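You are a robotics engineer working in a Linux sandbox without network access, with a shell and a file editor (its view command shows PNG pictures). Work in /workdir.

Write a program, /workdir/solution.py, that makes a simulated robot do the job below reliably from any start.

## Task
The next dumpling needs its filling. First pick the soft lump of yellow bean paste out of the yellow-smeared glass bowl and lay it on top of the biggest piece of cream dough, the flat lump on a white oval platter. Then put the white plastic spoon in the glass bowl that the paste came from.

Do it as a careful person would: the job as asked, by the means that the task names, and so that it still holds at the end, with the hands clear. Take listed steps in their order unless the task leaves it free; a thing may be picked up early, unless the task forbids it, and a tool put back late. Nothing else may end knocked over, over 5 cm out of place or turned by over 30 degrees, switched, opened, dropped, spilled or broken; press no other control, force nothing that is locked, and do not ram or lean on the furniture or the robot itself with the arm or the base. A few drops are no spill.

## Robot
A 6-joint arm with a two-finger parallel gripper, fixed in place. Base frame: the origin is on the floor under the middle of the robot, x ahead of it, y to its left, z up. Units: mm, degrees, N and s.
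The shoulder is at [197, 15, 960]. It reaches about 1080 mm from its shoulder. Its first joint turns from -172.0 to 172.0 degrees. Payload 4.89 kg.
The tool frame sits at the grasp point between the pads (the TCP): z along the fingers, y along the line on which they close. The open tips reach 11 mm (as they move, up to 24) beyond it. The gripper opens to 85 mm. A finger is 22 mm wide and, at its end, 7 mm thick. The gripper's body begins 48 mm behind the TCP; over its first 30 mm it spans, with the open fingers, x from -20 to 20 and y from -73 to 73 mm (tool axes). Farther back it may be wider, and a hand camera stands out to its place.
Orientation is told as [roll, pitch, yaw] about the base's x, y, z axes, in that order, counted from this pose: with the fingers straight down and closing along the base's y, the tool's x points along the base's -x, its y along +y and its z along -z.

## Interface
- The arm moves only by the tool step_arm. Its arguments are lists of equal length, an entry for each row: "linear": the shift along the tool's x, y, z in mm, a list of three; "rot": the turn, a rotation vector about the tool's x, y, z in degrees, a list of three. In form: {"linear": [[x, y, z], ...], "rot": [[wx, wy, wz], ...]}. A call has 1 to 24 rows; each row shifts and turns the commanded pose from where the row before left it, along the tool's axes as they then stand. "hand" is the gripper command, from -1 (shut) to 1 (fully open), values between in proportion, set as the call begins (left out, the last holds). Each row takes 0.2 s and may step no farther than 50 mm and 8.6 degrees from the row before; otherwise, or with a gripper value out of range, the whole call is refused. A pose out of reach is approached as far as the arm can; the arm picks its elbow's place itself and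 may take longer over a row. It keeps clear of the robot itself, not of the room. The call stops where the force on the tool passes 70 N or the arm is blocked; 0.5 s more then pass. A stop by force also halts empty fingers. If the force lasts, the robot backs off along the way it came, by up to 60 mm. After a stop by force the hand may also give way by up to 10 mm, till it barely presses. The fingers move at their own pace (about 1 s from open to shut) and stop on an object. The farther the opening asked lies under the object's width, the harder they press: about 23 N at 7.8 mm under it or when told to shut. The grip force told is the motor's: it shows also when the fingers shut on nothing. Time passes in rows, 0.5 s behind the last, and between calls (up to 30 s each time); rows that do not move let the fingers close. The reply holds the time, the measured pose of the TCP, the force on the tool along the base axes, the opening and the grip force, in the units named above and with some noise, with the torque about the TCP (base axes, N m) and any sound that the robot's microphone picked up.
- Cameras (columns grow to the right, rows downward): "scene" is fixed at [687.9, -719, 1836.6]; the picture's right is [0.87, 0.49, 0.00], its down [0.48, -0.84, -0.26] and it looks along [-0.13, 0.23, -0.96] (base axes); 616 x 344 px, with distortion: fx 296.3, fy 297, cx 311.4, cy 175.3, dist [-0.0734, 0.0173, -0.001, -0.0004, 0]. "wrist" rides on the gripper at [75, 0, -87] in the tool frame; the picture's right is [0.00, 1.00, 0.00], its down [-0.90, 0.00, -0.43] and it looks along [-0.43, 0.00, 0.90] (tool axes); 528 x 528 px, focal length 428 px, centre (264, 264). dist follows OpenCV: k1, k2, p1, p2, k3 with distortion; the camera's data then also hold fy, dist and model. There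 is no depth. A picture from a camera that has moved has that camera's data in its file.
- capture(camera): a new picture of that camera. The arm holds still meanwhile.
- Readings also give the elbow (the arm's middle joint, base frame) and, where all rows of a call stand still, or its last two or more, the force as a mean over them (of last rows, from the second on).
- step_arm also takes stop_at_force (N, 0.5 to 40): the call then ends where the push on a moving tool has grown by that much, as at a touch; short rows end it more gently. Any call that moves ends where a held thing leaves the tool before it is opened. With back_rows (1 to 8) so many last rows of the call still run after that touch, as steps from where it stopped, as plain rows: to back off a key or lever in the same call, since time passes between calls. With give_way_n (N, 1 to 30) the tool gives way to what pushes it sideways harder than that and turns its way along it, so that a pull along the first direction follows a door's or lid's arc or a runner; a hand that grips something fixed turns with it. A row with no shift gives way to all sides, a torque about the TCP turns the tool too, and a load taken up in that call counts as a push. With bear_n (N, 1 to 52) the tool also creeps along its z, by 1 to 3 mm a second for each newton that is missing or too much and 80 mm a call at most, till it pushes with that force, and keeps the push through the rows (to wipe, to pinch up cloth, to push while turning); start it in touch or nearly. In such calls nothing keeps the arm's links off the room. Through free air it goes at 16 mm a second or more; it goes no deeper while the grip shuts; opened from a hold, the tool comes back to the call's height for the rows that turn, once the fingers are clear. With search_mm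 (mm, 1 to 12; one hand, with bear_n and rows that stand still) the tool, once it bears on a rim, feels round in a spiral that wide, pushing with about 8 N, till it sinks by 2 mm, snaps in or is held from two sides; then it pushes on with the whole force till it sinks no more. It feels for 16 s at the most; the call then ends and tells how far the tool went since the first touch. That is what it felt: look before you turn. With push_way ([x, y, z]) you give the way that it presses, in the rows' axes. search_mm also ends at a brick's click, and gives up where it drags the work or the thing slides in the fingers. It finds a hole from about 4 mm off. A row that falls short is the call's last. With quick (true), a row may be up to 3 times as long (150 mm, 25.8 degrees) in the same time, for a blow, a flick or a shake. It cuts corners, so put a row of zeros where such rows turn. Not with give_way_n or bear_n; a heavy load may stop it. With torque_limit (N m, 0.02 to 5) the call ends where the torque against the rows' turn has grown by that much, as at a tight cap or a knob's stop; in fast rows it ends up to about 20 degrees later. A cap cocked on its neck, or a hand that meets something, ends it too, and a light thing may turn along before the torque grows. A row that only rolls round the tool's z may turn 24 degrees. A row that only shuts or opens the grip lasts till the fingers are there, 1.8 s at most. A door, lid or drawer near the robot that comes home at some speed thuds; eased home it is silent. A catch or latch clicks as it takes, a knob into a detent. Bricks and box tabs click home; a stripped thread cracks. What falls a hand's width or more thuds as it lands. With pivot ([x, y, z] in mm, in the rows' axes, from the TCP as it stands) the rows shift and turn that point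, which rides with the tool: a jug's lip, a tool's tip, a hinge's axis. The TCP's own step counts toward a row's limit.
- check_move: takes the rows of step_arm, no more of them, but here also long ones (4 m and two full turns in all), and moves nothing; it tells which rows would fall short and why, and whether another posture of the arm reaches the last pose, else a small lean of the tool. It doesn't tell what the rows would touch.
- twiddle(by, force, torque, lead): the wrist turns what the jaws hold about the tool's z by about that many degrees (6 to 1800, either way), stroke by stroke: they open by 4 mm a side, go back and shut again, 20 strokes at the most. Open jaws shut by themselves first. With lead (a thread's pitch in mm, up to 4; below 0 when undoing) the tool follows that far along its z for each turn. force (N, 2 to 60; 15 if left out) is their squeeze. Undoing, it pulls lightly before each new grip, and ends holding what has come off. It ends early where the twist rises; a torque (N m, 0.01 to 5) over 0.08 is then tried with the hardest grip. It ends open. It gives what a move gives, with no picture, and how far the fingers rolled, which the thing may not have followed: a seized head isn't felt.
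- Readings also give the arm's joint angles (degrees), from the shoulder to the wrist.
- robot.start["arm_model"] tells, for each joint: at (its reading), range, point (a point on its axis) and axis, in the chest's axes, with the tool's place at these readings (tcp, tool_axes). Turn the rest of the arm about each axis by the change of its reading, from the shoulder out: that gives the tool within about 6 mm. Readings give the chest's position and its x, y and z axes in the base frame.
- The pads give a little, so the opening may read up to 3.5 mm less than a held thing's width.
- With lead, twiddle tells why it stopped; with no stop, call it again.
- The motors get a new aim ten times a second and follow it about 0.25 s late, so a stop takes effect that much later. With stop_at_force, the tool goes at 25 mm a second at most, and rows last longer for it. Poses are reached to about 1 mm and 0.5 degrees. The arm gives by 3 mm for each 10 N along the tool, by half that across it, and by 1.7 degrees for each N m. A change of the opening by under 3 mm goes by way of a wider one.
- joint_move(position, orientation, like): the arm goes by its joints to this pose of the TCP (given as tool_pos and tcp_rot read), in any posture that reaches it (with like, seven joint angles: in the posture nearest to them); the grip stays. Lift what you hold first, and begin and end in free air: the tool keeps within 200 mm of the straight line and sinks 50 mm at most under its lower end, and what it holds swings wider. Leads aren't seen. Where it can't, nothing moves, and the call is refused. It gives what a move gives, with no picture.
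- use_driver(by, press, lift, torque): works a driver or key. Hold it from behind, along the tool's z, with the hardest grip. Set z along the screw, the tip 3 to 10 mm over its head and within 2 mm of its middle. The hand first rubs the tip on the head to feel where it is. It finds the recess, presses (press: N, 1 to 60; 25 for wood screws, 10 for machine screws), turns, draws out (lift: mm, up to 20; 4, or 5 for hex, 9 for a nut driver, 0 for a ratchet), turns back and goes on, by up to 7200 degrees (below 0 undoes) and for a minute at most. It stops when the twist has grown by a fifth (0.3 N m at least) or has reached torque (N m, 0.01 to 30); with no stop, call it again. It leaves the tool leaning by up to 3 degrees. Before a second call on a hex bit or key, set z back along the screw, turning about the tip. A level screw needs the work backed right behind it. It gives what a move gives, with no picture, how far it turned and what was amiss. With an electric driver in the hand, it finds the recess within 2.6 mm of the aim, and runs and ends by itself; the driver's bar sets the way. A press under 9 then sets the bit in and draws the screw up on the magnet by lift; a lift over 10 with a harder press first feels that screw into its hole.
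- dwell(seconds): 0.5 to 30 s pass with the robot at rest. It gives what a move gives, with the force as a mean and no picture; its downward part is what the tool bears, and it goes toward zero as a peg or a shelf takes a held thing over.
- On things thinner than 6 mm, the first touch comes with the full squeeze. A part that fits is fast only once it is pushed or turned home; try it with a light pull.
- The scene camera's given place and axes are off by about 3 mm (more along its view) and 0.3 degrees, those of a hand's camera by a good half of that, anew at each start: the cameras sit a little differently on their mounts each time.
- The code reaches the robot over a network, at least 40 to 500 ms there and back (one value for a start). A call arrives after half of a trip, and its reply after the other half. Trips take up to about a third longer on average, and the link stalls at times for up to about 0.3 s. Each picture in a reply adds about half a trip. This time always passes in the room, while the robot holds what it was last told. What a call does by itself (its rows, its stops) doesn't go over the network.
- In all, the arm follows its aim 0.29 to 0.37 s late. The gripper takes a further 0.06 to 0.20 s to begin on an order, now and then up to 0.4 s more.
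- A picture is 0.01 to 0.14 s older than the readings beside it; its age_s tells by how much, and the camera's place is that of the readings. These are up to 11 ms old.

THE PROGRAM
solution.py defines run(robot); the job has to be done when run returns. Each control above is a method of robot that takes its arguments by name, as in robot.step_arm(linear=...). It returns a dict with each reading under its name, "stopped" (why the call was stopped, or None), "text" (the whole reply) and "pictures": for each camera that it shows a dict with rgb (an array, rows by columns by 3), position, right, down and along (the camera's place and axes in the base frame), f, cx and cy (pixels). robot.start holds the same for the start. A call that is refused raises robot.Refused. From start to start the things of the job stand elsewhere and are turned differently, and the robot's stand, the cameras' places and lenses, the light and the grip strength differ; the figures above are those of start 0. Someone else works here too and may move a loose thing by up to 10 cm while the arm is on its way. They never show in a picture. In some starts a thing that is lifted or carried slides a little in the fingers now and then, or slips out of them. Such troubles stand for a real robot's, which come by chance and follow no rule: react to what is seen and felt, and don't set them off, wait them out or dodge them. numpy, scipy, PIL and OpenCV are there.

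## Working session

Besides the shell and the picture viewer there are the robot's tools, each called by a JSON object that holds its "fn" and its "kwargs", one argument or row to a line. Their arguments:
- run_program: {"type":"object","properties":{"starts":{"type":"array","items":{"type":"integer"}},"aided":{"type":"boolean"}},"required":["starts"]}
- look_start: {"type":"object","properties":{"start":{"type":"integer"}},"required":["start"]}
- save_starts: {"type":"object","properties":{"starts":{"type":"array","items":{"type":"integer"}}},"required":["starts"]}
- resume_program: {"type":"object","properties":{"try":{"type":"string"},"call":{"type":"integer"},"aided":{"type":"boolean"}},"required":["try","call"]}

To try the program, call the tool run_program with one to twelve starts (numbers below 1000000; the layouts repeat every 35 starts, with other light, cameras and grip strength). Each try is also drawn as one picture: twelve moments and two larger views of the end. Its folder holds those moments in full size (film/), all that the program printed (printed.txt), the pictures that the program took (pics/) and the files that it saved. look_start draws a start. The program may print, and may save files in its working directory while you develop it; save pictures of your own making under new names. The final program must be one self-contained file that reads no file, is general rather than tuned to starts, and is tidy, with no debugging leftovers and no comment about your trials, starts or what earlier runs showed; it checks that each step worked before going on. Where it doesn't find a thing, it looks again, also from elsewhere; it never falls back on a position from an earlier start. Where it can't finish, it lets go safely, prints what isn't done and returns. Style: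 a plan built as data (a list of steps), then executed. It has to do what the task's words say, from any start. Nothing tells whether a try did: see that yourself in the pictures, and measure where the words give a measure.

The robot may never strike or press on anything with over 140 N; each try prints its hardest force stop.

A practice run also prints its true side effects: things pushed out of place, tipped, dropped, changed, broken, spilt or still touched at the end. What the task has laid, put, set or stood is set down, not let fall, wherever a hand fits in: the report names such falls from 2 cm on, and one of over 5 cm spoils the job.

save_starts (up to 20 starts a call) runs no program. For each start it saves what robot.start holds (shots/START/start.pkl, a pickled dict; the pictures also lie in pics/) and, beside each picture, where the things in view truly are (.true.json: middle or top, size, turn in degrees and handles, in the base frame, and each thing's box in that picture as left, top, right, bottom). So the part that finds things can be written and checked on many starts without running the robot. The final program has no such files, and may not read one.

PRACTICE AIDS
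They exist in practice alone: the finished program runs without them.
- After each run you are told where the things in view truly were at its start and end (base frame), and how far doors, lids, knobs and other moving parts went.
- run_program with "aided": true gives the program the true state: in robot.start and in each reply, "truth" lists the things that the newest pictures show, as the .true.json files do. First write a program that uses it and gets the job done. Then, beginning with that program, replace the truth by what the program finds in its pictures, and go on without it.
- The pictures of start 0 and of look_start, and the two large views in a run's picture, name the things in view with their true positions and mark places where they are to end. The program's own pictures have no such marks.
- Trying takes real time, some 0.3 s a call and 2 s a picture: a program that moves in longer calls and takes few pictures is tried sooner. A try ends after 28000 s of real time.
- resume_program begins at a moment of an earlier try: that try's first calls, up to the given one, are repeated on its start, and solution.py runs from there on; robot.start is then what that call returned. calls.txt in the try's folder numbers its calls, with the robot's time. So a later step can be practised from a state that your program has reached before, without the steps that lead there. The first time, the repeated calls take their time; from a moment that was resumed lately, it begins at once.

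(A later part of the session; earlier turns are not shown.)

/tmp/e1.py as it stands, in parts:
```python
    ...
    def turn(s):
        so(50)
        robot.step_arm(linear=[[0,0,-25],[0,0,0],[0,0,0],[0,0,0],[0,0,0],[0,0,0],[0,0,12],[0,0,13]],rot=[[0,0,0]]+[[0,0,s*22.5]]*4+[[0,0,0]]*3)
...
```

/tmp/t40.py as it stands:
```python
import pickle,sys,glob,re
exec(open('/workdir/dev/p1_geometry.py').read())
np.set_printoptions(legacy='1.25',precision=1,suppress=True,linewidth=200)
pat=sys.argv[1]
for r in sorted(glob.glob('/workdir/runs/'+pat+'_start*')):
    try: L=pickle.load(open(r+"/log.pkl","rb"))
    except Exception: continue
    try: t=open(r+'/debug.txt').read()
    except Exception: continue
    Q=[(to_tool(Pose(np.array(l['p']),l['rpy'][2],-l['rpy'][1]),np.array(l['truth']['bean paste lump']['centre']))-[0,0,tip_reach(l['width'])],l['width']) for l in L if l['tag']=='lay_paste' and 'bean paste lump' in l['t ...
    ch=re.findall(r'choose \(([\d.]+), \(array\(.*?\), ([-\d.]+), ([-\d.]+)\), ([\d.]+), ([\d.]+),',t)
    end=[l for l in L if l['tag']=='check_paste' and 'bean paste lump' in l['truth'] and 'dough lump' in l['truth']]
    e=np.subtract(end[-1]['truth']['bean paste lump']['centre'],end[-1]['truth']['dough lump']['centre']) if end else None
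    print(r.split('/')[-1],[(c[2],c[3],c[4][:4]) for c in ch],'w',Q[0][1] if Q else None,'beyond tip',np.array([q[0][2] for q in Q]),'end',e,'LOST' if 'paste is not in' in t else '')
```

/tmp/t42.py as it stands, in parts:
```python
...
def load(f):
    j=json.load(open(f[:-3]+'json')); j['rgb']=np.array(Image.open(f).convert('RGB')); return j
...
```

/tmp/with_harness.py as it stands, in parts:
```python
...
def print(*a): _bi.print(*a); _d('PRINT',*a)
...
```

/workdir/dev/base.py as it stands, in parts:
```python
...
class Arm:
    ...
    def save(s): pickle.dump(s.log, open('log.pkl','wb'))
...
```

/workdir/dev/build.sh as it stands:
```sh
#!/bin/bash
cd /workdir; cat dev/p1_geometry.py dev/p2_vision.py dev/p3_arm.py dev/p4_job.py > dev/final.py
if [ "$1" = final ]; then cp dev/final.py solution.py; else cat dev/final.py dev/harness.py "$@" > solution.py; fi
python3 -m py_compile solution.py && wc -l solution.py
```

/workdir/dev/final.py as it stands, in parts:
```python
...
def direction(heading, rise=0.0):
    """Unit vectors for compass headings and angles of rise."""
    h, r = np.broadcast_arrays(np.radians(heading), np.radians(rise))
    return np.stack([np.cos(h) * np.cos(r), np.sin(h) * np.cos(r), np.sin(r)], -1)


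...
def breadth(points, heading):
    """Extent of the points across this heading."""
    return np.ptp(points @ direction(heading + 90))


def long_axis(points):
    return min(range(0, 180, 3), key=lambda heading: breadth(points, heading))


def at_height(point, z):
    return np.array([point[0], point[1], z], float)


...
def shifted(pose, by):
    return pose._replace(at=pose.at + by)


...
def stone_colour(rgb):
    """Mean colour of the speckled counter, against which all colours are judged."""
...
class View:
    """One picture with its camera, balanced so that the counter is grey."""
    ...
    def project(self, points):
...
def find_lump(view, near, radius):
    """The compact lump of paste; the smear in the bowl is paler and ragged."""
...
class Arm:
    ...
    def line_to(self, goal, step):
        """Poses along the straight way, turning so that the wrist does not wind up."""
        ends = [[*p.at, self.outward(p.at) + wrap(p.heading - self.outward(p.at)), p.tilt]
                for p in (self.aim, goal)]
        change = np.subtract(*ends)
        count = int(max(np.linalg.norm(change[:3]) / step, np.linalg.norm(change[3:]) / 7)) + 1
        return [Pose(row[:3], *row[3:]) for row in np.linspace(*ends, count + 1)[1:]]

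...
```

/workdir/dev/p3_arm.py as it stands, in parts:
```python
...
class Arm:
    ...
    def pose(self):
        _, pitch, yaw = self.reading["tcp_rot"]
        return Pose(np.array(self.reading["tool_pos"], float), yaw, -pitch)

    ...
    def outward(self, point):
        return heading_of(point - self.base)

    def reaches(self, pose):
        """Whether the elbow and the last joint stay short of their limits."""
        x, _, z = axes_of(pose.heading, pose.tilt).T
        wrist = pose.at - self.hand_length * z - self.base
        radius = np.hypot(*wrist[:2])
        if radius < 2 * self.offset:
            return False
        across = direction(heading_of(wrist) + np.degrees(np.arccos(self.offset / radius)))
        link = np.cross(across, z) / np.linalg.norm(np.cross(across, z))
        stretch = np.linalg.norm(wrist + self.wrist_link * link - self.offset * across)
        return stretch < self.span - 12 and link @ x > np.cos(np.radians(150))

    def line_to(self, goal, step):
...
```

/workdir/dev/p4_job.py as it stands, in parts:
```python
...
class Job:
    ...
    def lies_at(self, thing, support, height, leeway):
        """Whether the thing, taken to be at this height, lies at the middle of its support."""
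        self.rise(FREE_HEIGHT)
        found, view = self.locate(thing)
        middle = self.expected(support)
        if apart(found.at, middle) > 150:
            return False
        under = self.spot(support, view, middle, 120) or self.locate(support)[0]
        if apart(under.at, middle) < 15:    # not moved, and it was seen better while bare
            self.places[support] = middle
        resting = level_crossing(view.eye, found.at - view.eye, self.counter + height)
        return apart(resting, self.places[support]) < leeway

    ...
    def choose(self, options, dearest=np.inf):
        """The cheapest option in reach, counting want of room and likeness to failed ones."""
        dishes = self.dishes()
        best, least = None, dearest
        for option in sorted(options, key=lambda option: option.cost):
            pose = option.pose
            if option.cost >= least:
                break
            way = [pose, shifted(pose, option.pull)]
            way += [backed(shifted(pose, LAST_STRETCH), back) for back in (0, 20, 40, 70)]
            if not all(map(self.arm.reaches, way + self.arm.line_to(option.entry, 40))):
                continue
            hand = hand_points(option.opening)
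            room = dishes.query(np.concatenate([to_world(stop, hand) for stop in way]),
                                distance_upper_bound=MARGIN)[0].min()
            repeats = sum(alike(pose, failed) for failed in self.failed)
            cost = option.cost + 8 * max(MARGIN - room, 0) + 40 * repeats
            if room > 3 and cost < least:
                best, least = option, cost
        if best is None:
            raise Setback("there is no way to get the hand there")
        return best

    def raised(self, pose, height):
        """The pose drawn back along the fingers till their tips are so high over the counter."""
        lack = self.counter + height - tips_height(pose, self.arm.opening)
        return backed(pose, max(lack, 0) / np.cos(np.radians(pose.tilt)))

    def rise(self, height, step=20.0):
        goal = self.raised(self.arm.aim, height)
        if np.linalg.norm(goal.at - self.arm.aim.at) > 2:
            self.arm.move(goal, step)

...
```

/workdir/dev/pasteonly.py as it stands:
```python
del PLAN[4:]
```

View /tmp/a.png

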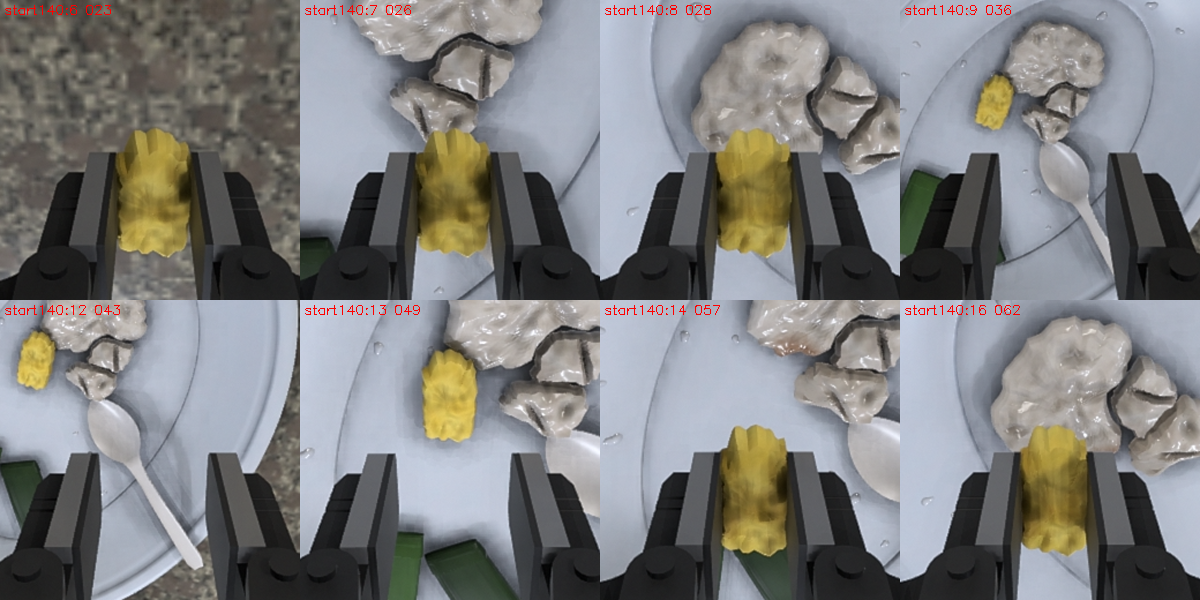

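```bash
cd /workdir; python3 - <<'E'
p='dev/p4_job.py'; s=open(p).read()
a="""            if not all(map(self.arm.reaches, way + self.arm.line_to(option.entry, 40))):
                continue
"""
b="""            aloft = [*self.arm.line_to(option.entry, 40), shifted(option.entry, option.pull)]
            if not all(map(self.arm.reaches, way + aloft)):
                continue
"""
assert s.count(a)==1
open(p,'w').write(s.replace(a,b))
E
cat dev/spoondrop.py; dev/build.sh dev/pasteonly.py; grep -l "drag_spoon" runs/*/debug.txt | tail
```

```text
# practice only: spoon alone, lost beside the bowl
_look=Job.look; _dropped=set()
def _look2(self,target,distance=HIGH_LOOK,side=0.0):
    if self.held is SPOON and self.held.name not in _dropped:
        _dropped.add(self.held.name)
        rs=np.random.default_rng(int(abs(sum(self.robot.start['tool_pos'])*10))+7)
        way=self.arm.line_to(self.look_pose(target,distance,side),5.); d=rs.uniform(*DROP_AT)
        self.arm.move(min(way,key=lambda p:abs(apart(p.at,target)-d)),25.)
        self.arm.set_opening(self.arm.opening+12); self.arm.set_opening(0)
        print('DROP',self.held.name,round(d),self.arm.pose.at); self.arm.take_bearings()
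        raise Setback('forced')
    return _look(self,target,distance,side)
_look2.__name__='look'; Job.look=_look2
DROP_AT=(75,120)
1226 solution.py
runs/047_start15/debug.txt
runs/047_start2/debug.txt
runs/047_start20/debug.txt
runs/047_start25/debug.txt
```

{"fn": "run_program", "kwargs": {
  "starts": [148,43,12,19],
  "aided": true
}}

```text
start 148: the program ran to its end; ended at 166 s after 85 calls; force stops 0; side effects: none; picture: runs/069_start148/film.png
truly, at the start (base frame, mm): bean paste lump middle [706.0, -595.0, 805.0]; dough lump middle [712.0, -313.0, 810.0]; plastic spoon middle [824.0, -334.0, 823.0], turned -174.0 degrees; glass paste bowl middle [615.0, -672.0, 832.0], turned 162.0 degrees; leaf shred middle [547.0, -494.0, 801.0]; dough piece middle [741.0, -315.0, 811.0]; leaf shred middle [553.0, -503.0, 801.0]; dough piece middle [749.0, -334.0, 811.0]; oval platter middle [758.0, -358.0, 818.0], turned -150.0 degrees; untied leaf parcel middle [775.0, -445.0, 811.0]; untied leaf parcel middle [806.0, -416.0, 810.0]
truly, at the end (base frame, mm): bean paste lump middle [710.0, -322.0, 821.0]; dough lump middle [712.0, -313.0, 810.0]; plastic spoon middle [824.0, -334.0, 823.0], turned -174.0 degrees; glass paste bowl middle [615.0, -672.0, 832.0], turned 162.0 degrees; dough piece middle [741.0, -315.0, 811.0]; dough piece middle [749.0, -334.0, 811.0]; oval platter middle [758.0, -358.0, 818.0], turned -150.0 degrees; untied leaf parcel middle [806.0, -416.0, 810.0]; untied leaf parcel middle [775.0, -445.0, 811.0]; leaf shred middle [547.0, -494.0, 801.0]; leaf shred middle [553.0, -503.0, 801.0]; rice bowl middle [1013.0, -487.0, 826.0], turned -135.0 degrees; glass oil bowl middle [956.0, -614.0, 832.0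], turned -135.0 degrees
truly, parts that move: top island drawer unit drawer slides from 0 (shut) to 475 (open) mm: 0 at the start, 0 to 0 on the way, 0 at the end
lay paste: the bean paste is not in the hand
check paste: the paste does not lie on the dough
lay paste: the bean paste is not in the hand
check paste: the paste does not lie on the dough
Done: the paste lies on the dough and the spoon in the paste bowl.

start 43: the program ran to its end; ended at 98 s after 43 calls; force stops 0; side effects: none; picture: runs/069_start43/film.png
truly, at the start (base frame, mm): bean paste lump middle [706.0, -595.0, 805.0]; dough lump middle [712.0, -313.0, 810.0]; plastic spoon middle [824.0, -334.0, 823.0], turned -174.0 degrees; glass paste bowl middle [615.0, -672.0, 832.0], turned 162.0 degrees; dough piece middle [741.0, -315.0, 811.0]; dough piece middle [749.0, -334.0, 811.0]; oval platter middle [758.0, -358.0, 818.0], turned -150.0 degrees; untied leaf parcel middle [775.0, -445.0, 811.0]; untied leaf parcel middle [806.0, -416.0, 810.0]
truly, at the end (base frame, mm): bean paste lump middle [710.0, -313.0, 821.0]; dough lump middle [712.0, -313.0, 810.0]; plastic spoon middle [824.0, -334.0, 823.0], turned -174.0 degrees; glass paste bowl middle [615.0, -672.0, 832.0], turned 162.0 degrees; dough piece middle [741.0, -315.0, 811.0]; dough piece middle [749.0, -334.0, 811.0]; oval platter middle [758.0, -358.0, 818.0], turned -150.0 degrees; untied leaf parcel middle [806.0, -416.0, 810.0]; untied leaf parcel middle [775.0, -445.0, 811.0]; rice bowl middle [1013.0, -487.0, 826.0], turned -135.0 degrees; tied leaf parcel middle [1054.0, -221.0, 810.0]; tied leaf parcel middle [1064.0, -253.0, 813.0]; leaf tie middle [1083.0, -296.0, 817.0]; glass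 oil bowl middle [956.0, -614.0, 832.0], turned -135.0 degrees
truly, parts that move: top island drawer unit drawer slides from 0 (shut) to 475 (open) mm: 0 at the start, 0 to 0 on the way, 0 at the end; second island drawer unit drawer slides from 0 (shut) to 475 (open) mm: 0 at the start, 0 to 0 on the way, 0 at the end; third island drawer unit drawer slides from 0 (shut) to 475 (open) mm: 0 at the start, 0 to 0 on the way, 0 at the end
Done: the paste lies on the dough and the spoon in the paste bowl.

start 12: the program ran to its end; ended at 314 s after 158 calls; force stops 0; side effects: none; picture: runs/069_start12/film.png
truly, at the start (base frame, mm): bean paste lump middle [706.0, -595.0, 805.0]; dough lump middle [712.0, -313.0, 810.0]; plastic spoon middle [824.0, -334.0, 823.0], turned -174.0 degrees; glass paste bowl middle [619.0, -658.0, 832.0], turned -3.0 degrees; leaf shred middle [547.0, -494.0, 801.0]; leaf shred middle [553.0, -503.0, 801.0]
truly, at the end (base frame, mm): bean paste lump middle [708.0, -314.0, 822.0]; dough lump middle [712.0, -313.0, 810.0]; plastic spoon middle [824.0, -334.0, 823.0], turned -174.0 degrees; glass paste bowl middle [619.0, -658.0, 832.0], turned -3.0 degrees; dough piece middle [741.0, -316.0, 811.0]; dough piece middle [749.0, -334.0, 811.0]; oval platter middle [758.0, -358.0, 818.0], turned -151.0 degrees; untied leaf parcel middle [806.0, -416.0, 810.0]; untied leaf parcel middle [775.0, -445.0, 811.0]; rice bowl middle [1013.0, -487.0, 826.0], turned -135.0 degrees; tied leaf parcel middle [1054.0, -221.0, 810.0]; tied leaf parcel middle [1064.0, -253.0, 813.0]; leaf tie middle [1083.0, -296.0, 817.0]; glass oil bowl middle [956.0, -615.0, 832.0], turned -135.0 degrees
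truly, parts that move: top island drawer unit drawer slides from 0 (shut) to 475 (open) mm: 0 at the start, 0 to 0 on the way, 0 at the end
grip paste: there is no way to get the hand there
lay paste: the bean paste is not in the hand
check paste: the paste does not lie on the dough
lay paste: the bean paste is not in the hand
check paste: the paste does not lie on the dough
Done: the paste lies on the dough and the spoon in the paste bowl.

start 19: the program ran to its end; ended at 137 s after 64 calls; force stops 0; side effects: none; picture: runs/069_start19/film.png
truly, at the start (base frame, mm): bean paste lump middle [741.0, -560.0, 805.0]; dough lump middle [748.0, -277.0, 810.0]; plastic spoon middle [859.0, -298.0, 823.0], turned -174.0 degrees; glass paste bowl middle [721.0, -680.0, 832.0], turned -168.0 degrees; leaf shred middle [582.0, -459.0, 801.0]; leaf shred middle [588.0, -468.0, 801.0]; dough piece middle [776.0, -280.0, 811.0]; dough piece middle [784.0, -298.0, 811.0]; oval platter middle [793.0, -323.0, 818.0], turned -151.0 degrees; untied leaf parcel middle [810.0, -410.0, 811.0]; untied leaf parcel middle [842.0, -380.0, 810.0]
truly, at the end (base frame, mm): bean paste lump middle [744.0, -278.0, 822.0]; dough lump middle [748.0, -277.0, 810.0]; plastic spoon middle [859.0, -298.0, 823.0], turned -174.0 degrees; glass paste bowl middle [721.0, -680.0, 832.0], turned -168.0 degrees; dough piece middle [776.0, -280.0, 811.0]; dough piece middle [784.0, -298.0, 811.0]; oval platter middle [793.0, -323.0, 818.0], turned -151.0 degrees; untied leaf parcel middle [842.0, -380.0, 810.0]; untied leaf parcel middle [810.0, -410.0, 811.0]; leaf shred middle [582.0, -459.0, 801.0]; leaf shred middle [588.0, -468.0, 801.0]; rice bowl middle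 [1049.0, -452.0, 826.0], turned -135.0 degrees; tied leaf parcel middle [1089.0, -186.0, 810.0]; tied leaf parcel middle [1099.0, -218.0, 813.0]; leaf tie middle [1119.0, -260.0, 817.0]; glass oil bowl middle [992.0, -579.0, 832.0], turned -135.0 degrees
truly, parts that move: top island drawer unit drawer slides from 0 (shut) to 475 (open) mm: 0 at the start, 0 to 0 on the way, 0 at the end
lay paste: the bean paste is not in the hand
check paste: the paste does not lie on the dough
Done: the paste lies on the dough and the spoon in the paste bowl.
```

```bash
cd /workdir; python3 - <<'E'
def rep(a,b):
    global s
    assert s.count(a)==1,a
    s=s.replace(a,b)
p='dev/p4_job.py'; s=open(p).read()
rep("""            aloft = [*self.arm.line_to(option.entry, 40), shifted(option.entry, option.pull)]
            if not all(map(self.arm.reaches, way + aloft)):
""","""            if not all(map(self.arm.reaches, way + self.arm.line_to(option.entry, 40))):
""")
rep("""        goal = self.raised(self.arm.aim, height)
""","""        goal = self.arm.drawn_in(self.raised(self.arm.aim, height))
""")
open(p,'w').write(s)
p='dev/p3_arm.py'; s=open(p).read()
rep('''    def reaches(self, pose):
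        """Whether the elbow and the last joint stay short of their limits."""
''','''    def posture(self, pose):
        """The arm's length to spare at this pose, and the cosine of the last joint's turn."""
''')
rep("""            return False
        across""","""            return 0.0, -1.0
        across""")
rep("""        return stretch < self.span - 12 and link @ x > np.cos(np.radians(150))
""",'''        return self.span - 12 - stretch, link @ x

    def reaches(self, pose):
        """Whether the elbow and the last joint stay short of their limits."""
        spare, cosine = self.posture(pose)
        return spare > 0 and cosine > np.cos(np.radians(150))

    def drawn_in(self, pose):
        """The pose, moved toward the base by as much as the arm is too short for it."""
        return shifted(pose, min(self.posture(pose)[0], 0) * direction(self.outward(pose.at)))
''')
open(p,'w').write(s)
E
dev/build.sh dev/pasteonly.py; python3 /tmp/t40.py 069; grep -B3 -A3 "no way" runs/069_start12/debug.txt | cut -c1-200;  grep "choose\|TRUE bean\|PRINT" runs/069_start12/debug.txt | cut -c1-140
```

```text
1234 solution.py
069_start12 [('30.0', '46.2', '30.7'), ('10.0', '37.9', '22.1'), ('10.0', '36.4', '21.4'), ('15.0', '37.5', '20.0'), ('15.0', '38.7', '20.0'), ('15.0', '35.4', '19.9'), ('20.0', '48.0', '22.1')] w 21.7 beyond tip [74.5 77.8 -0.5 -0.5  0.1] end [-4. -1. 12.] LOST
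069_start148 [('20.0', '46.3', '30.9'), ('10.0', '34.9', '21.1'), ('10.0', '35.0', '20.0'), ('25.0', '34.9', '18.7')] w 21.3 beyond tip [76.3 75.5  5.3  6.1  5.5] end [-2. -9. 11.] LOST
069_start19 [('15.0', '35.7', '18.7'), ('0.0', '31.9', '18.5'), ('0.0', '27.5', '13.7')] w 18.3 beyond tip [71.7 -4.7 -4.8 -4.9] end [-4. -1. 12.] LOST
069_start43 [('10.0', '46.5', '30.9'), ('5.0', '33.2', '19.6')] w 19.7 beyond tip [-3.6 -3.8 -3.8] end [-2.  0. 11.] 
8 PIC 3 wrist grip_paste/pinch/second_look/look_past_glass/look/view_of
       find_lump (array([ 703.6, -594.1,  810. ]), 25, '->', (array([ 704.4, -594. ,  810. ]),), array([21.4, 36.4]))
       crossing (array([ 704.5, -594.9,  807.4]), 0.4179972988149916)
PRINT grip paste: there is no way to get the hand there
9 t=22.6 grip_paste/pinch/locate/look/travel/move/send 4 {} [680.1, -575.5, 1002.9] [-0.1, -1.0, -42.7] w 84.9 0.1 F [-0.2, 0.5, -0.3]  
10 PIC 4 wrist grip_paste/pinch/locate/look/view_of
       spot ('bean paste', array([ 704.5, -594.9,  807.4]), 120, '->', (array([ 704.6, -594.9,  807.4]),))
      TRUE bean paste lump [706.0, -595.0, 805.0] None None
PRINT grip paste: there is no way to get the hand there
       choose (69.2, (array([ 706.8, -589.5,  828.4]), 245.0, 30.0), 46.2, 30.77151935028559, 'counter', 804.5)
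      TRUE bean paste lump [738.0, -598.0, 805.0] None None
       choose (53.5, (array([ 734.9, -598.2,  826.8]), 7.0, 10.0), 37.9, 22.154253722549324, 'counter', 800.0)
      TRUE bean paste lump [752.0, -608.0, 805.0] None None
       choose (23.4, (array([ 749. , -607.7,  828.3]), 4.0, 10.0), 36.4, 21.430631287407056, 'counter', 800.0)
      TRUE bean paste lump [744.0, -609.0, 805.0] None None
PRINT lay paste: the bean paste is not in the hand
PRINT check paste: the paste does not lie on the dough
       choose (58.5, (array([ 740.5, -608.9,  828.6]), 7.0, 15.0), 37.5, 20.039937922863057, 'counter', 800.0)
      TRUE bean paste lump [759.0, -620.0, 805.0] None None
       choose (27.9, (array([ 755.5, -618.6,  828.5]), -11.0, 15.0), 38.7, 20.05451990214369, 'counter', 800.0)
      TRUE bean paste lump [774.0, -633.0, 805.0] None None
       choose (22.1, (array([ 770.4, -632. ,  829.1]), -4.0, 15.0), 35.4, 19.973859416594344, 'counter', 800.0)
PRINT lay paste: the bean paste is not in the hand
PRINT check paste: the paste does not lie on the dough
       choose (46.5, (array([ 772.5, -631.3,  827.9]), 270.0, 20.0), 48.0, 22.199999999999996, 'counter', 800.0)
      TRUE bean paste lump [774.0, -609.0, 881.0] None None
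      TRUE bean paste lump [748.0, -332.0, 863.0] None None
       choose (23.2, (array([ 710.1, -306.1,  844.2]), -100.0, 19.9), 28.6, None, 'counter', 800.0)
      TRUE bean paste lump [709.0, -312.0, 862.0] None None
      TRUE bean paste lump [708.0, -314.0, 822.0] None None
PRINT Done: the paste lies on the dough and the spoon in the paste bowl.
```

{"fn": "run_program", "kwargs": {
  "starts": [148,12,19,82],
  "aided": true
}}

```text
start 148: the program ran to its end; ended at 104 s after 48 calls; force stops 0; side effects: none; picture: runs/070_start148/film.png
truly, at the start (base frame, mm): bean paste lump middle [706.0, -595.0, 805.0]; dough lump middle [712.0, -313.0, 810.0]; plastic spoon middle [824.0, -334.0, 823.0], turned -174.0 degrees; glass paste bowl middle [615.0, -672.0, 832.0], turned 162.0 degrees; leaf shred middle [547.0, -494.0, 801.0]; dough piece middle [741.0, -315.0, 811.0]; leaf shred middle [553.0, -503.0, 801.0]; dough piece middle [749.0, -334.0, 811.0]; oval platter middle [758.0, -358.0, 818.0], turned -150.0 degrees; untied leaf parcel middle [775.0, -445.0, 811.0]; untied leaf parcel middle [806.0, -416.0, 810.0]
truly, at the end (base frame, mm): bean paste lump middle [708.0, -317.0, 821.0]; dough lump middle [712.0, -313.0, 810.0]; plastic spoon middle [824.0, -334.0, 823.0], turned -174.0 degrees; glass paste bowl middle [615.0, -672.0, 832.0], turned 162.0 degrees; dough piece middle [741.0, -315.0, 811.0]; dough piece middle [749.0, -334.0, 811.0]; oval platter middle [758.0, -358.0, 818.0], turned -150.0 degrees; untied leaf parcel middle [806.0, -416.0, 810.0]; untied leaf parcel middle [775.0, -445.0, 811.0]; leaf shred middle [547.0, -494.0, 801.0]; leaf shred middle [553.0, -503.0, 801.0]; rice bowl middle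 [1013.0, -487.0, 826.0], turned -135.0 degrees; glass oil bowl middle [956.0, -614.0, 832.0], turned -135.0 degrees
truly, parts that move: top island drawer unit drawer slides from 0 (shut) to 475 (open) mm: 0 at the start, 0 to 0 on the way, 0 at the end
Done: the paste lies on the dough and the spoon in the paste bowl.

start 12: the program ran to its end; ended at 274 s after 137 calls; force stops 0; side effects: none; picture: runs/070_start12/film.png
truly, at the start (base frame, mm): bean paste lump middle [706.0, -595.0, 805.0]; dough lump middle [712.0, -313.0, 810.0]; plastic spoon middle [824.0, -334.0, 823.0], turned -174.0 degrees; glass paste bowl middle [619.0, -658.0, 832.0], turned -3.0 degrees; leaf shred middle [547.0, -494.0, 801.0]; leaf shred middle [553.0, -503.0, 801.0]
truly, at the end (base frame, mm): bean paste lump middle [709.0, -313.0, 821.0]; dough lump middle [712.0, -313.0, 810.0]; plastic spoon middle [824.0, -334.0, 823.0], turned -174.0 degrees; glass paste bowl middle [619.0, -658.0, 832.0], turned -3.0 degrees; dough piece middle [741.0, -316.0, 811.0]; dough piece middle [749.0, -334.0, 811.0]; oval platter middle [758.0, -358.0, 818.0], turned -151.0 degrees; untied leaf parcel middle [806.0, -416.0, 810.0]; untied leaf parcel middle [775.0, -445.0, 811.0]; rice bowl middle [1013.0, -487.0, 826.0], turned -135.0 degrees; tied leaf parcel middle [1054.0, -221.0, 810.0]; tied leaf parcel middle [1064.0, -253.0, 813.0]; leaf tie middle [1083.0, -296.0, 817.0]; glass oil bowl middle [956.0, -615.0, 832.0], turned -135.0 degrees
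truly, parts that move: top island drawer unit drawer slides from 0 (shut) to 475 (open) mm: 0 at the start, 0 to 0 on the way, 0 at the end
lay paste: the bean paste is not in the hand
check paste: the paste does not lie on the dough
Done: the paste lies on the dough and the spoon in the paste bowl.

start 19: the program ran to its end; ended at 132 s after 64 calls; force stops 0; side effects: none; picture: runs/070_start19/film.png
truly, at the start (base frame, mm): bean paste lump middle [741.0, -560.0, 805.0]; dough lump middle [748.0, -277.0, 810.0]; plastic spoon middle [859.0, -298.0, 823.0], turned -174.0 degrees; glass paste bowl middle [721.0, -680.0, 832.0], turned -168.0 degrees; leaf shred middle [582.0, -459.0, 801.0]; leaf shred middle [588.0, -468.0, 801.0]; dough piece middle [776.0, -280.0, 811.0]; dough piece middle [784.0, -298.0, 811.0]; oval platter middle [793.0, -323.0, 818.0], turned -151.0 degrees; untied leaf parcel middle [810.0, -410.0, 811.0]; untied leaf parcel middle [842.0, -380.0, 810.0]
truly, at the end (base frame, mm): bean paste lump middle [743.0, -279.0, 822.0]; dough lump middle [748.0, -277.0, 810.0]; plastic spoon middle [859.0, -298.0, 823.0], turned -174.0 degrees; glass paste bowl middle [721.0, -680.0, 832.0], turned -168.0 degrees; dough piece middle [776.0, -280.0, 811.0]; dough piece middle [784.0, -298.0, 811.0]; oval platter middle [793.0, -323.0, 818.0], turned -151.0 degrees; untied leaf parcel middle [842.0, -380.0, 810.0]; untied leaf parcel middle [810.0, -410.0, 811.0]; leaf shred middle [582.0, -459.0, 801.0]; leaf shred middle [588.0, -468.0, 801.0]; rice bowl middle [1049.0, -452.0, 826.0], turned -135.0 degrees; tied leaf parcel middle [1089.0, -186.0, 810.0]; tied leaf parcel middle [1099.0, -218.0, 813.0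]; leaf tie middle [1119.0, -260.0, 817.0]; glass oil bowl middle [992.0, -579.0, 832.0], turned -135.0 degrees
truly, parts that move: top island drawer unit drawer slides from 0 (shut) to 475 (open) mm: 0 at the start, 0 to 0 on the way, 0 at the end
lay paste: the bean paste is not in the hand
check paste: the paste does not lie on the dough
Done: the paste lies on the dough and the spoon in the paste bowl.

start 82: the program ran to its end; ended at 105 s after 45 calls; force stops 0; side effects: none; picture: runs/070_start82/film.png
truly, at the start (base frame, mm): bean paste lump middle [706.0, -595.0, 805.0]; dough lump middle [712.0, -313.0, 810.0]; plastic spoon middle [824.0, -334.0, 823.0], turned -174.0 degrees; glass paste bowl middle [620.0, -657.0, 832.0], turned -3.0 degrees; leaf shred middle [547.0, -494.0, 801.0]; leaf shred middle [553.0, -503.0, 801.0]; dinner plate middle [333.0, -856.0, 812.0], turned -135.0 degrees
truly, at the end (base frame, mm): bean paste lump middle [711.0, -315.0, 821.0]; dough lump middle [712.0, -313.0, 810.0]; plastic spoon middle [824.0, -334.0, 823.0], turned -174.0 degrees; glass paste bowl middle [620.0, -657.0, 832.0], turned -3.0 degrees; dough piece middle [741.0, -315.0, 811.0]; dough piece middle [749.0, -334.0, 811.0]; oval platter middle [758.0, -358.0, 818.0], turned -150.0 degrees; untied leaf parcel middle [806.0, -416.0, 810.0]; untied leaf parcel middle [775.0, -445.0, 811.0]; rice bowl middle [1013.0, -487.0, 826.0], turned -135.0 degrees; leaf tie middle [1083.0, -296.0, 817.0]; glass oil bowl middle [956.0, -614.0, 832.0], turned -135.0 degrees
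truly, parts that move: top island drawer unit drawer slides from 0 (shut) to 475 (open) mm: 0 at the start, 0 to 0 on the way, 0 at the end
Done: the paste lies on the dough and the spoon in the paste bowl.
```

```bash
cd /workdir; for s in 12 19 82; do echo "== $s"; grep "choose\|TRUE bean\|PRINT\|grip_paste/feel\|crossing" runs/070_start$s/debug.txt | cut -c1-135; done; python3 - <<'E'
import pickle,numpy as np,cv2
from PIL import Image
out=[]
for run in ('070_start12','070_start19'):
    L=pickle.load(open(f'/workdir/runs/{run}/log.pkl','rb'))
    idx=[i for i,l in enumerate(L) if l['tag']=='grip_paste' and l['p'][2]<900]+[len(L)-1]
    for i in idx:
        im=cv2.resize(L[i]['pic']['rgb'][170:370,164:364].copy(),(240,240),interpolation=cv2.INTER_CUBIC)
        cv2.putText(im,f"{run[4:]}:{i}",(4,14),0,0.45,(255,0,0),1); out.append(im)
while len(out)%6: out.append(np.zeros_like(out[0]))
Image.fromarray(np.vstack([np.hstack(out[i:i+6]) for i in range(0,len(out),6)])).save('/tmp/a.png')
E
```

```text
== 12
      TRUE bean paste lump [706.0, -595.0, 805.0] None None
       crossing (array([ 704.1, -594.4,  809.4]), 0.30097729252894345)
       choose (69.3, (array([ 706.8, -589.3,  829.7]), 242.0, 30.0), 46.3, 30.367194239348038, 'counter', 804.0)
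19 t=44.9 grip_paste/feel/send 16 {'stop_at_force': 4.0} [774.4, -577.5, 828.8] [-0.3, -29.8, -118.1] w 31.0 0.1 F [0.4, 0.4, 0.5]  
      TRUE bean paste lump [716.0, -599.0, 805.0] None None
       crossing (array([ 714.1, -598.6,  808.2]), 0.05201839240880128)
       choose (34.4, (array([ 715.3, -596.7,  829.1]), 236.0, 20.0), 38.1, 21.571545357418906, 'counter', 800.1)
40 t=84.3 grip_paste/feel/send 7 {'stop_at_force': 4.0} [736.0, -589.6, 829.4] [-0.1, -19.9, -124.0] w 21.2 0.0 F [-0.3, 0.4, -0.4]  
      TRUE bean paste lump [733.0, -593.0, 805.0] None None
       crossing (array([ 731. , -592.7,  809.1]), 0.1423269402443211)
       choose (34.5, (array([ 732.2, -590.8,  830.1]), 236.0, 20.0), 38.1, 21.47365031154744, 'counter', 800.1)
PRINT lay paste: the bean paste is not in the hand
PRINT check paste: the paste does not lie on the dough
       crossing (array([ 730.9, -592.7,  808.4]), 0.11852572409480183)
       choose (39.5, (array([ 733.2, -589.2,  829.5]), 236.0, 25.0), 37.7, 20.199777890780872, 'counter', 800.1)
82 t=162.2 grip_paste/feel/send 7 {'stop_at_force': 4.0} [755.2, -594.9, 829.1] [-0.3, -25.0, -124.1] w 20.2 0.0 F [-0.7, -0.3, -0.1]  
      TRUE bean paste lump [747.0, -602.0, 805.0] None None
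       crossing (array([ 745.4, -601.7,  807.4]), 0.018603387202992358)
       choose (58.8, (array([ 743.7, -602.3,  828.1]), 19.0, 15.0), 37.6, 20.536117015322375, 'counter', 800.1)
101 t=203.2 grip_paste/feel/send 7 {'stop_at_force': 4.0} [758.3, -614.7, 829.7] [0.0, -15.0, 18.8] w 20.7 0.0 F [-0.9, 0.3, 0.7]  
      TRUE bean paste lump [761.0, -612.0, 805.0] None None
       crossing (array([ 759.3, -610.5,  808.2]), 0.17770552725754224)
       choose (47.5, (array([ 758.3, -610. ,  828.3]), 335.0, 10.0), 46.3, 23.21078009244844, 'counter', 800.1)
      TRUE bean paste lump [749.0, -605.0, 879.0] None None
      TRUE bean paste lump [747.0, -332.0, 861.0] None None
       choose (27.7, (array([ 709.8, -311.7,  843.3]), -105.0, 10.0), 33.0, None, 'counter', 800.1)
      TRUE bean paste lump [708.0, -315.0, 860.0] None None
      TRUE bean paste lump [709.0, -313.0, 821.0] None None
PRINT Done: the paste lies on the dough and the spoon in the paste bowl.
== 19
      TRUE bean paste lump [741.0, -560.0, 805.0] None None
       crossing (array([ 739.9, -559. ,  804.7]), 0.19227591285988624)
       choose (27.9, (array([ 739.3, -557.3,  825.5]), 292.0, 15.0), 36.8, 19.076797942900015, 'counter', 799.0)
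21 t=46.8 grip_paste/feel/send 11 {'stop_at_force': 4.0} [724.9, -520.9, 828.9] [-0.1, -15.0, -67.8] w 18.9 0.3 F [0.2, -0.5, 0.9]  
      TRUE bean paste lump [727.0, -524.0, 805.0] None None
       crossing (array([ 725.5, -522.9,  804.8]), 0.03164280732585654)
       choose (0.7, (array([ 725.5, -522.9,  823.5]), 300.0, 0.0), 32.0, 18.61988595876224, 'counter', 800.0)
      TRUE bean paste lump [725.0, -525.0, 806.0] None None
PRINT lay paste: the bean paste is not in the hand
PRINT check paste: the paste does not lie on the dough
       crossing (array([ 723.4, -523.8,  805.1]), 0.023855386395663095)
       choose (0.7, (array([ 723.4, -523.8,  824. ]), 297.0, 0.0), 27.4, 13.701845430568342, 'counter', 800.0)
      TRUE bean paste lump [726.0, -525.0, 882.0] None None
      TRUE bean paste lump [788.0, -294.0, 864.0] None None
       choose (20.6, (array([ 743.6, -279.1,  842.1]), -93.1, -0.2), 22.5, None, 'counter', 800.0)
      TRUE bean paste lump [744.0, -279.0, 861.0] None None
      TRUE bean paste lump [743.0, -279.0, 822.0] None None
PRINT Done: the paste lies on the dough and the spoon in the paste bowl.
== 82
      TRUE bean paste lump [706.0, -595.0, 805.0] None None
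       crossing (array([ 706.4, -595.7,  806.5]), 0.26244034178766973)
       choose (69.3, (array([ 709.1, -590.6,  826.8]), 242.0, 30.0), 46.3, 30.963880609298922, 'counter', 801.0)
19 t=51.0 grip_paste/feel/send 16 {'stop_at_force': 4.0} [772.4, -583.6, 828.0] [-0.1, -29.7, -118.1] w 31.3 0.1 F [-0.5, 0.2, 0.0]  
      TRUE bean paste lump [769.0, -588.0, 805.0] None None
       crossing (array([ 769.4, -589.1,  805.1]), 0.7005537506433163)
       choose (10.4, (array([ 768.7, -588.2,  825.4]), 306.0, 10.0), 33.1, 19.552215002146337, 'counter', 799.8)
      TRUE bean paste lump [761.0, -579.0, 881.0] None None
      TRUE bean paste lump [749.0, -333.0, 862.0] None None
       choose (24.6, (array([ 710.8, -312.9,  843.3]), -94.0, 10.1), 28.2, None, 'counter', 799.8)
      TRUE bean paste lump [711.0, -315.0, 861.0] None None
      TRUE bean paste lump [711.0, -315.0, 821.0] None None
PRINT Done: the paste lies on the dough and the spoon in the paste bowl.
```

View /tmp/a.png

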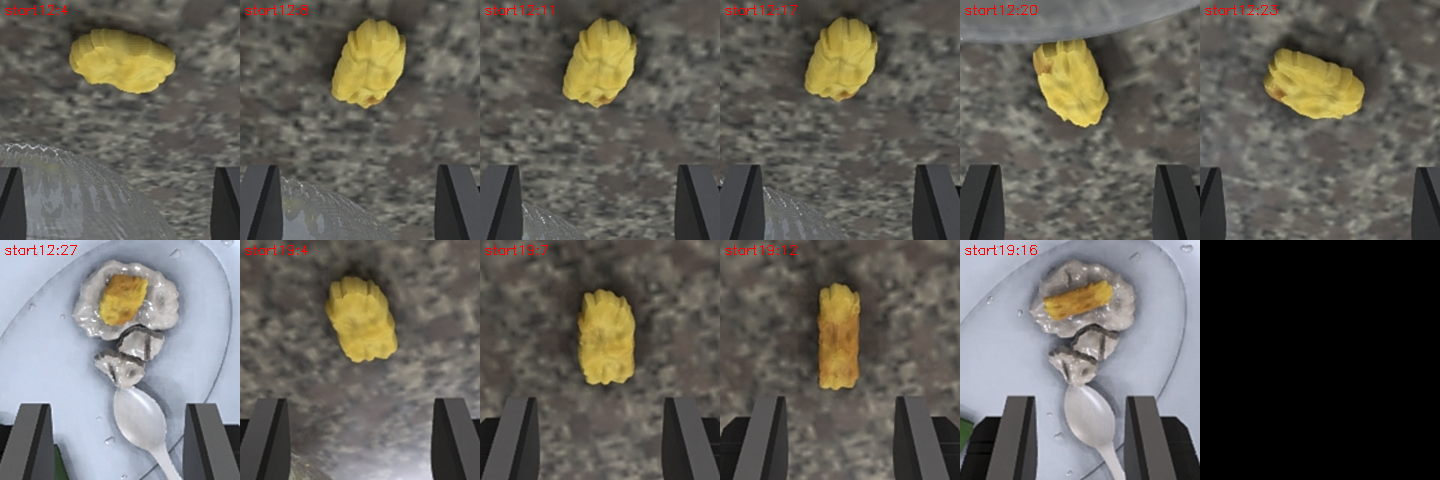

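```bash
cd /workdir; cat > /tmp/t53.py <<'E'
import pickle,glob
exec(open('/workdir/dev/final.py').read())
R=[]
for r in sorted(glob.glob('/workdir/runs/06[3-9]_start*')+glob.glob('/workdir/runs/070_start*')):
    try: L=pickle.load(open(r+'/log.pkl','rb'))
    except Exception: continue
    stone=stone_colour(L[0]['pic']['rgb'])
    for i,l in enumerate(L[:9]):
        if l['tag']!='grip_paste' or l['p'][2]<960: continue
        v=View(l['pic'],stone); T=np.array(l['truth']['bean paste lump']['centre'])
        f=find_lump(v,T,10)
        if not f: continue
        if np.abs(v.project(f.at)[0]-264)>25: continue
        ax=long_axis(f.outline); sl=at_height(f.at-v.eye,0)/(v.eye[2]-f.at[2])
        R.append((i,breadth(f.outline,ax),abs(sl@direction(ax+90)),breadth(f.outline,ax+90),abs(sl@direction(ax))))
R=np.array(R); np.set_printoptions(precision=2,suppress=True)
for name,m in (('first',R[:,0]==2),('later',R[:,0]>2)): print(name,m.sum(),R[m].mean(0),R[m].std(0))
print(np.polyfit(R[:,2],R[:,1],1))
for k in (0,6,8,10): print(k,(R[:,1]-k*R[:,2]).mean().round(2),(R[:,1]-k*R[:,2]).std().round(2),(R[R[:,0]==2,1]-k*R[R[:,0]==2,2]).mean().round(2),(R[R[:,0]==2,3]-k*R[R[:,0]==2,4]).mean().round(2))
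print(R[R[:,2]>0.18])
E
python3 /tmp/t53.py
```

```text
first 32 [ 2.   21.32  0.03 36.3   0.33] [0.   0.19 0.01 0.3  0.06]
later 28 [ 5.18 22.01  0.11 35.41  0.3 ] [0.66 1.01 0.1  1.06 0.09]
[ 8.43 21.05]
0 21.65 0.79 21.32 36.3
6 21.22 0.44 21.11 34.3
8 21.08 0.39 21.04 33.63
10 20.94 0.41 20.98 32.96
[[ 6.   23.26  0.31 36.23  0.21]
 [ 6.   24.13  0.34 36.33  0.17]
 [ 8.   25.04  0.4  35.76  0.16]
 [ 6.   24.45  0.37 36.36  0.08]]
```

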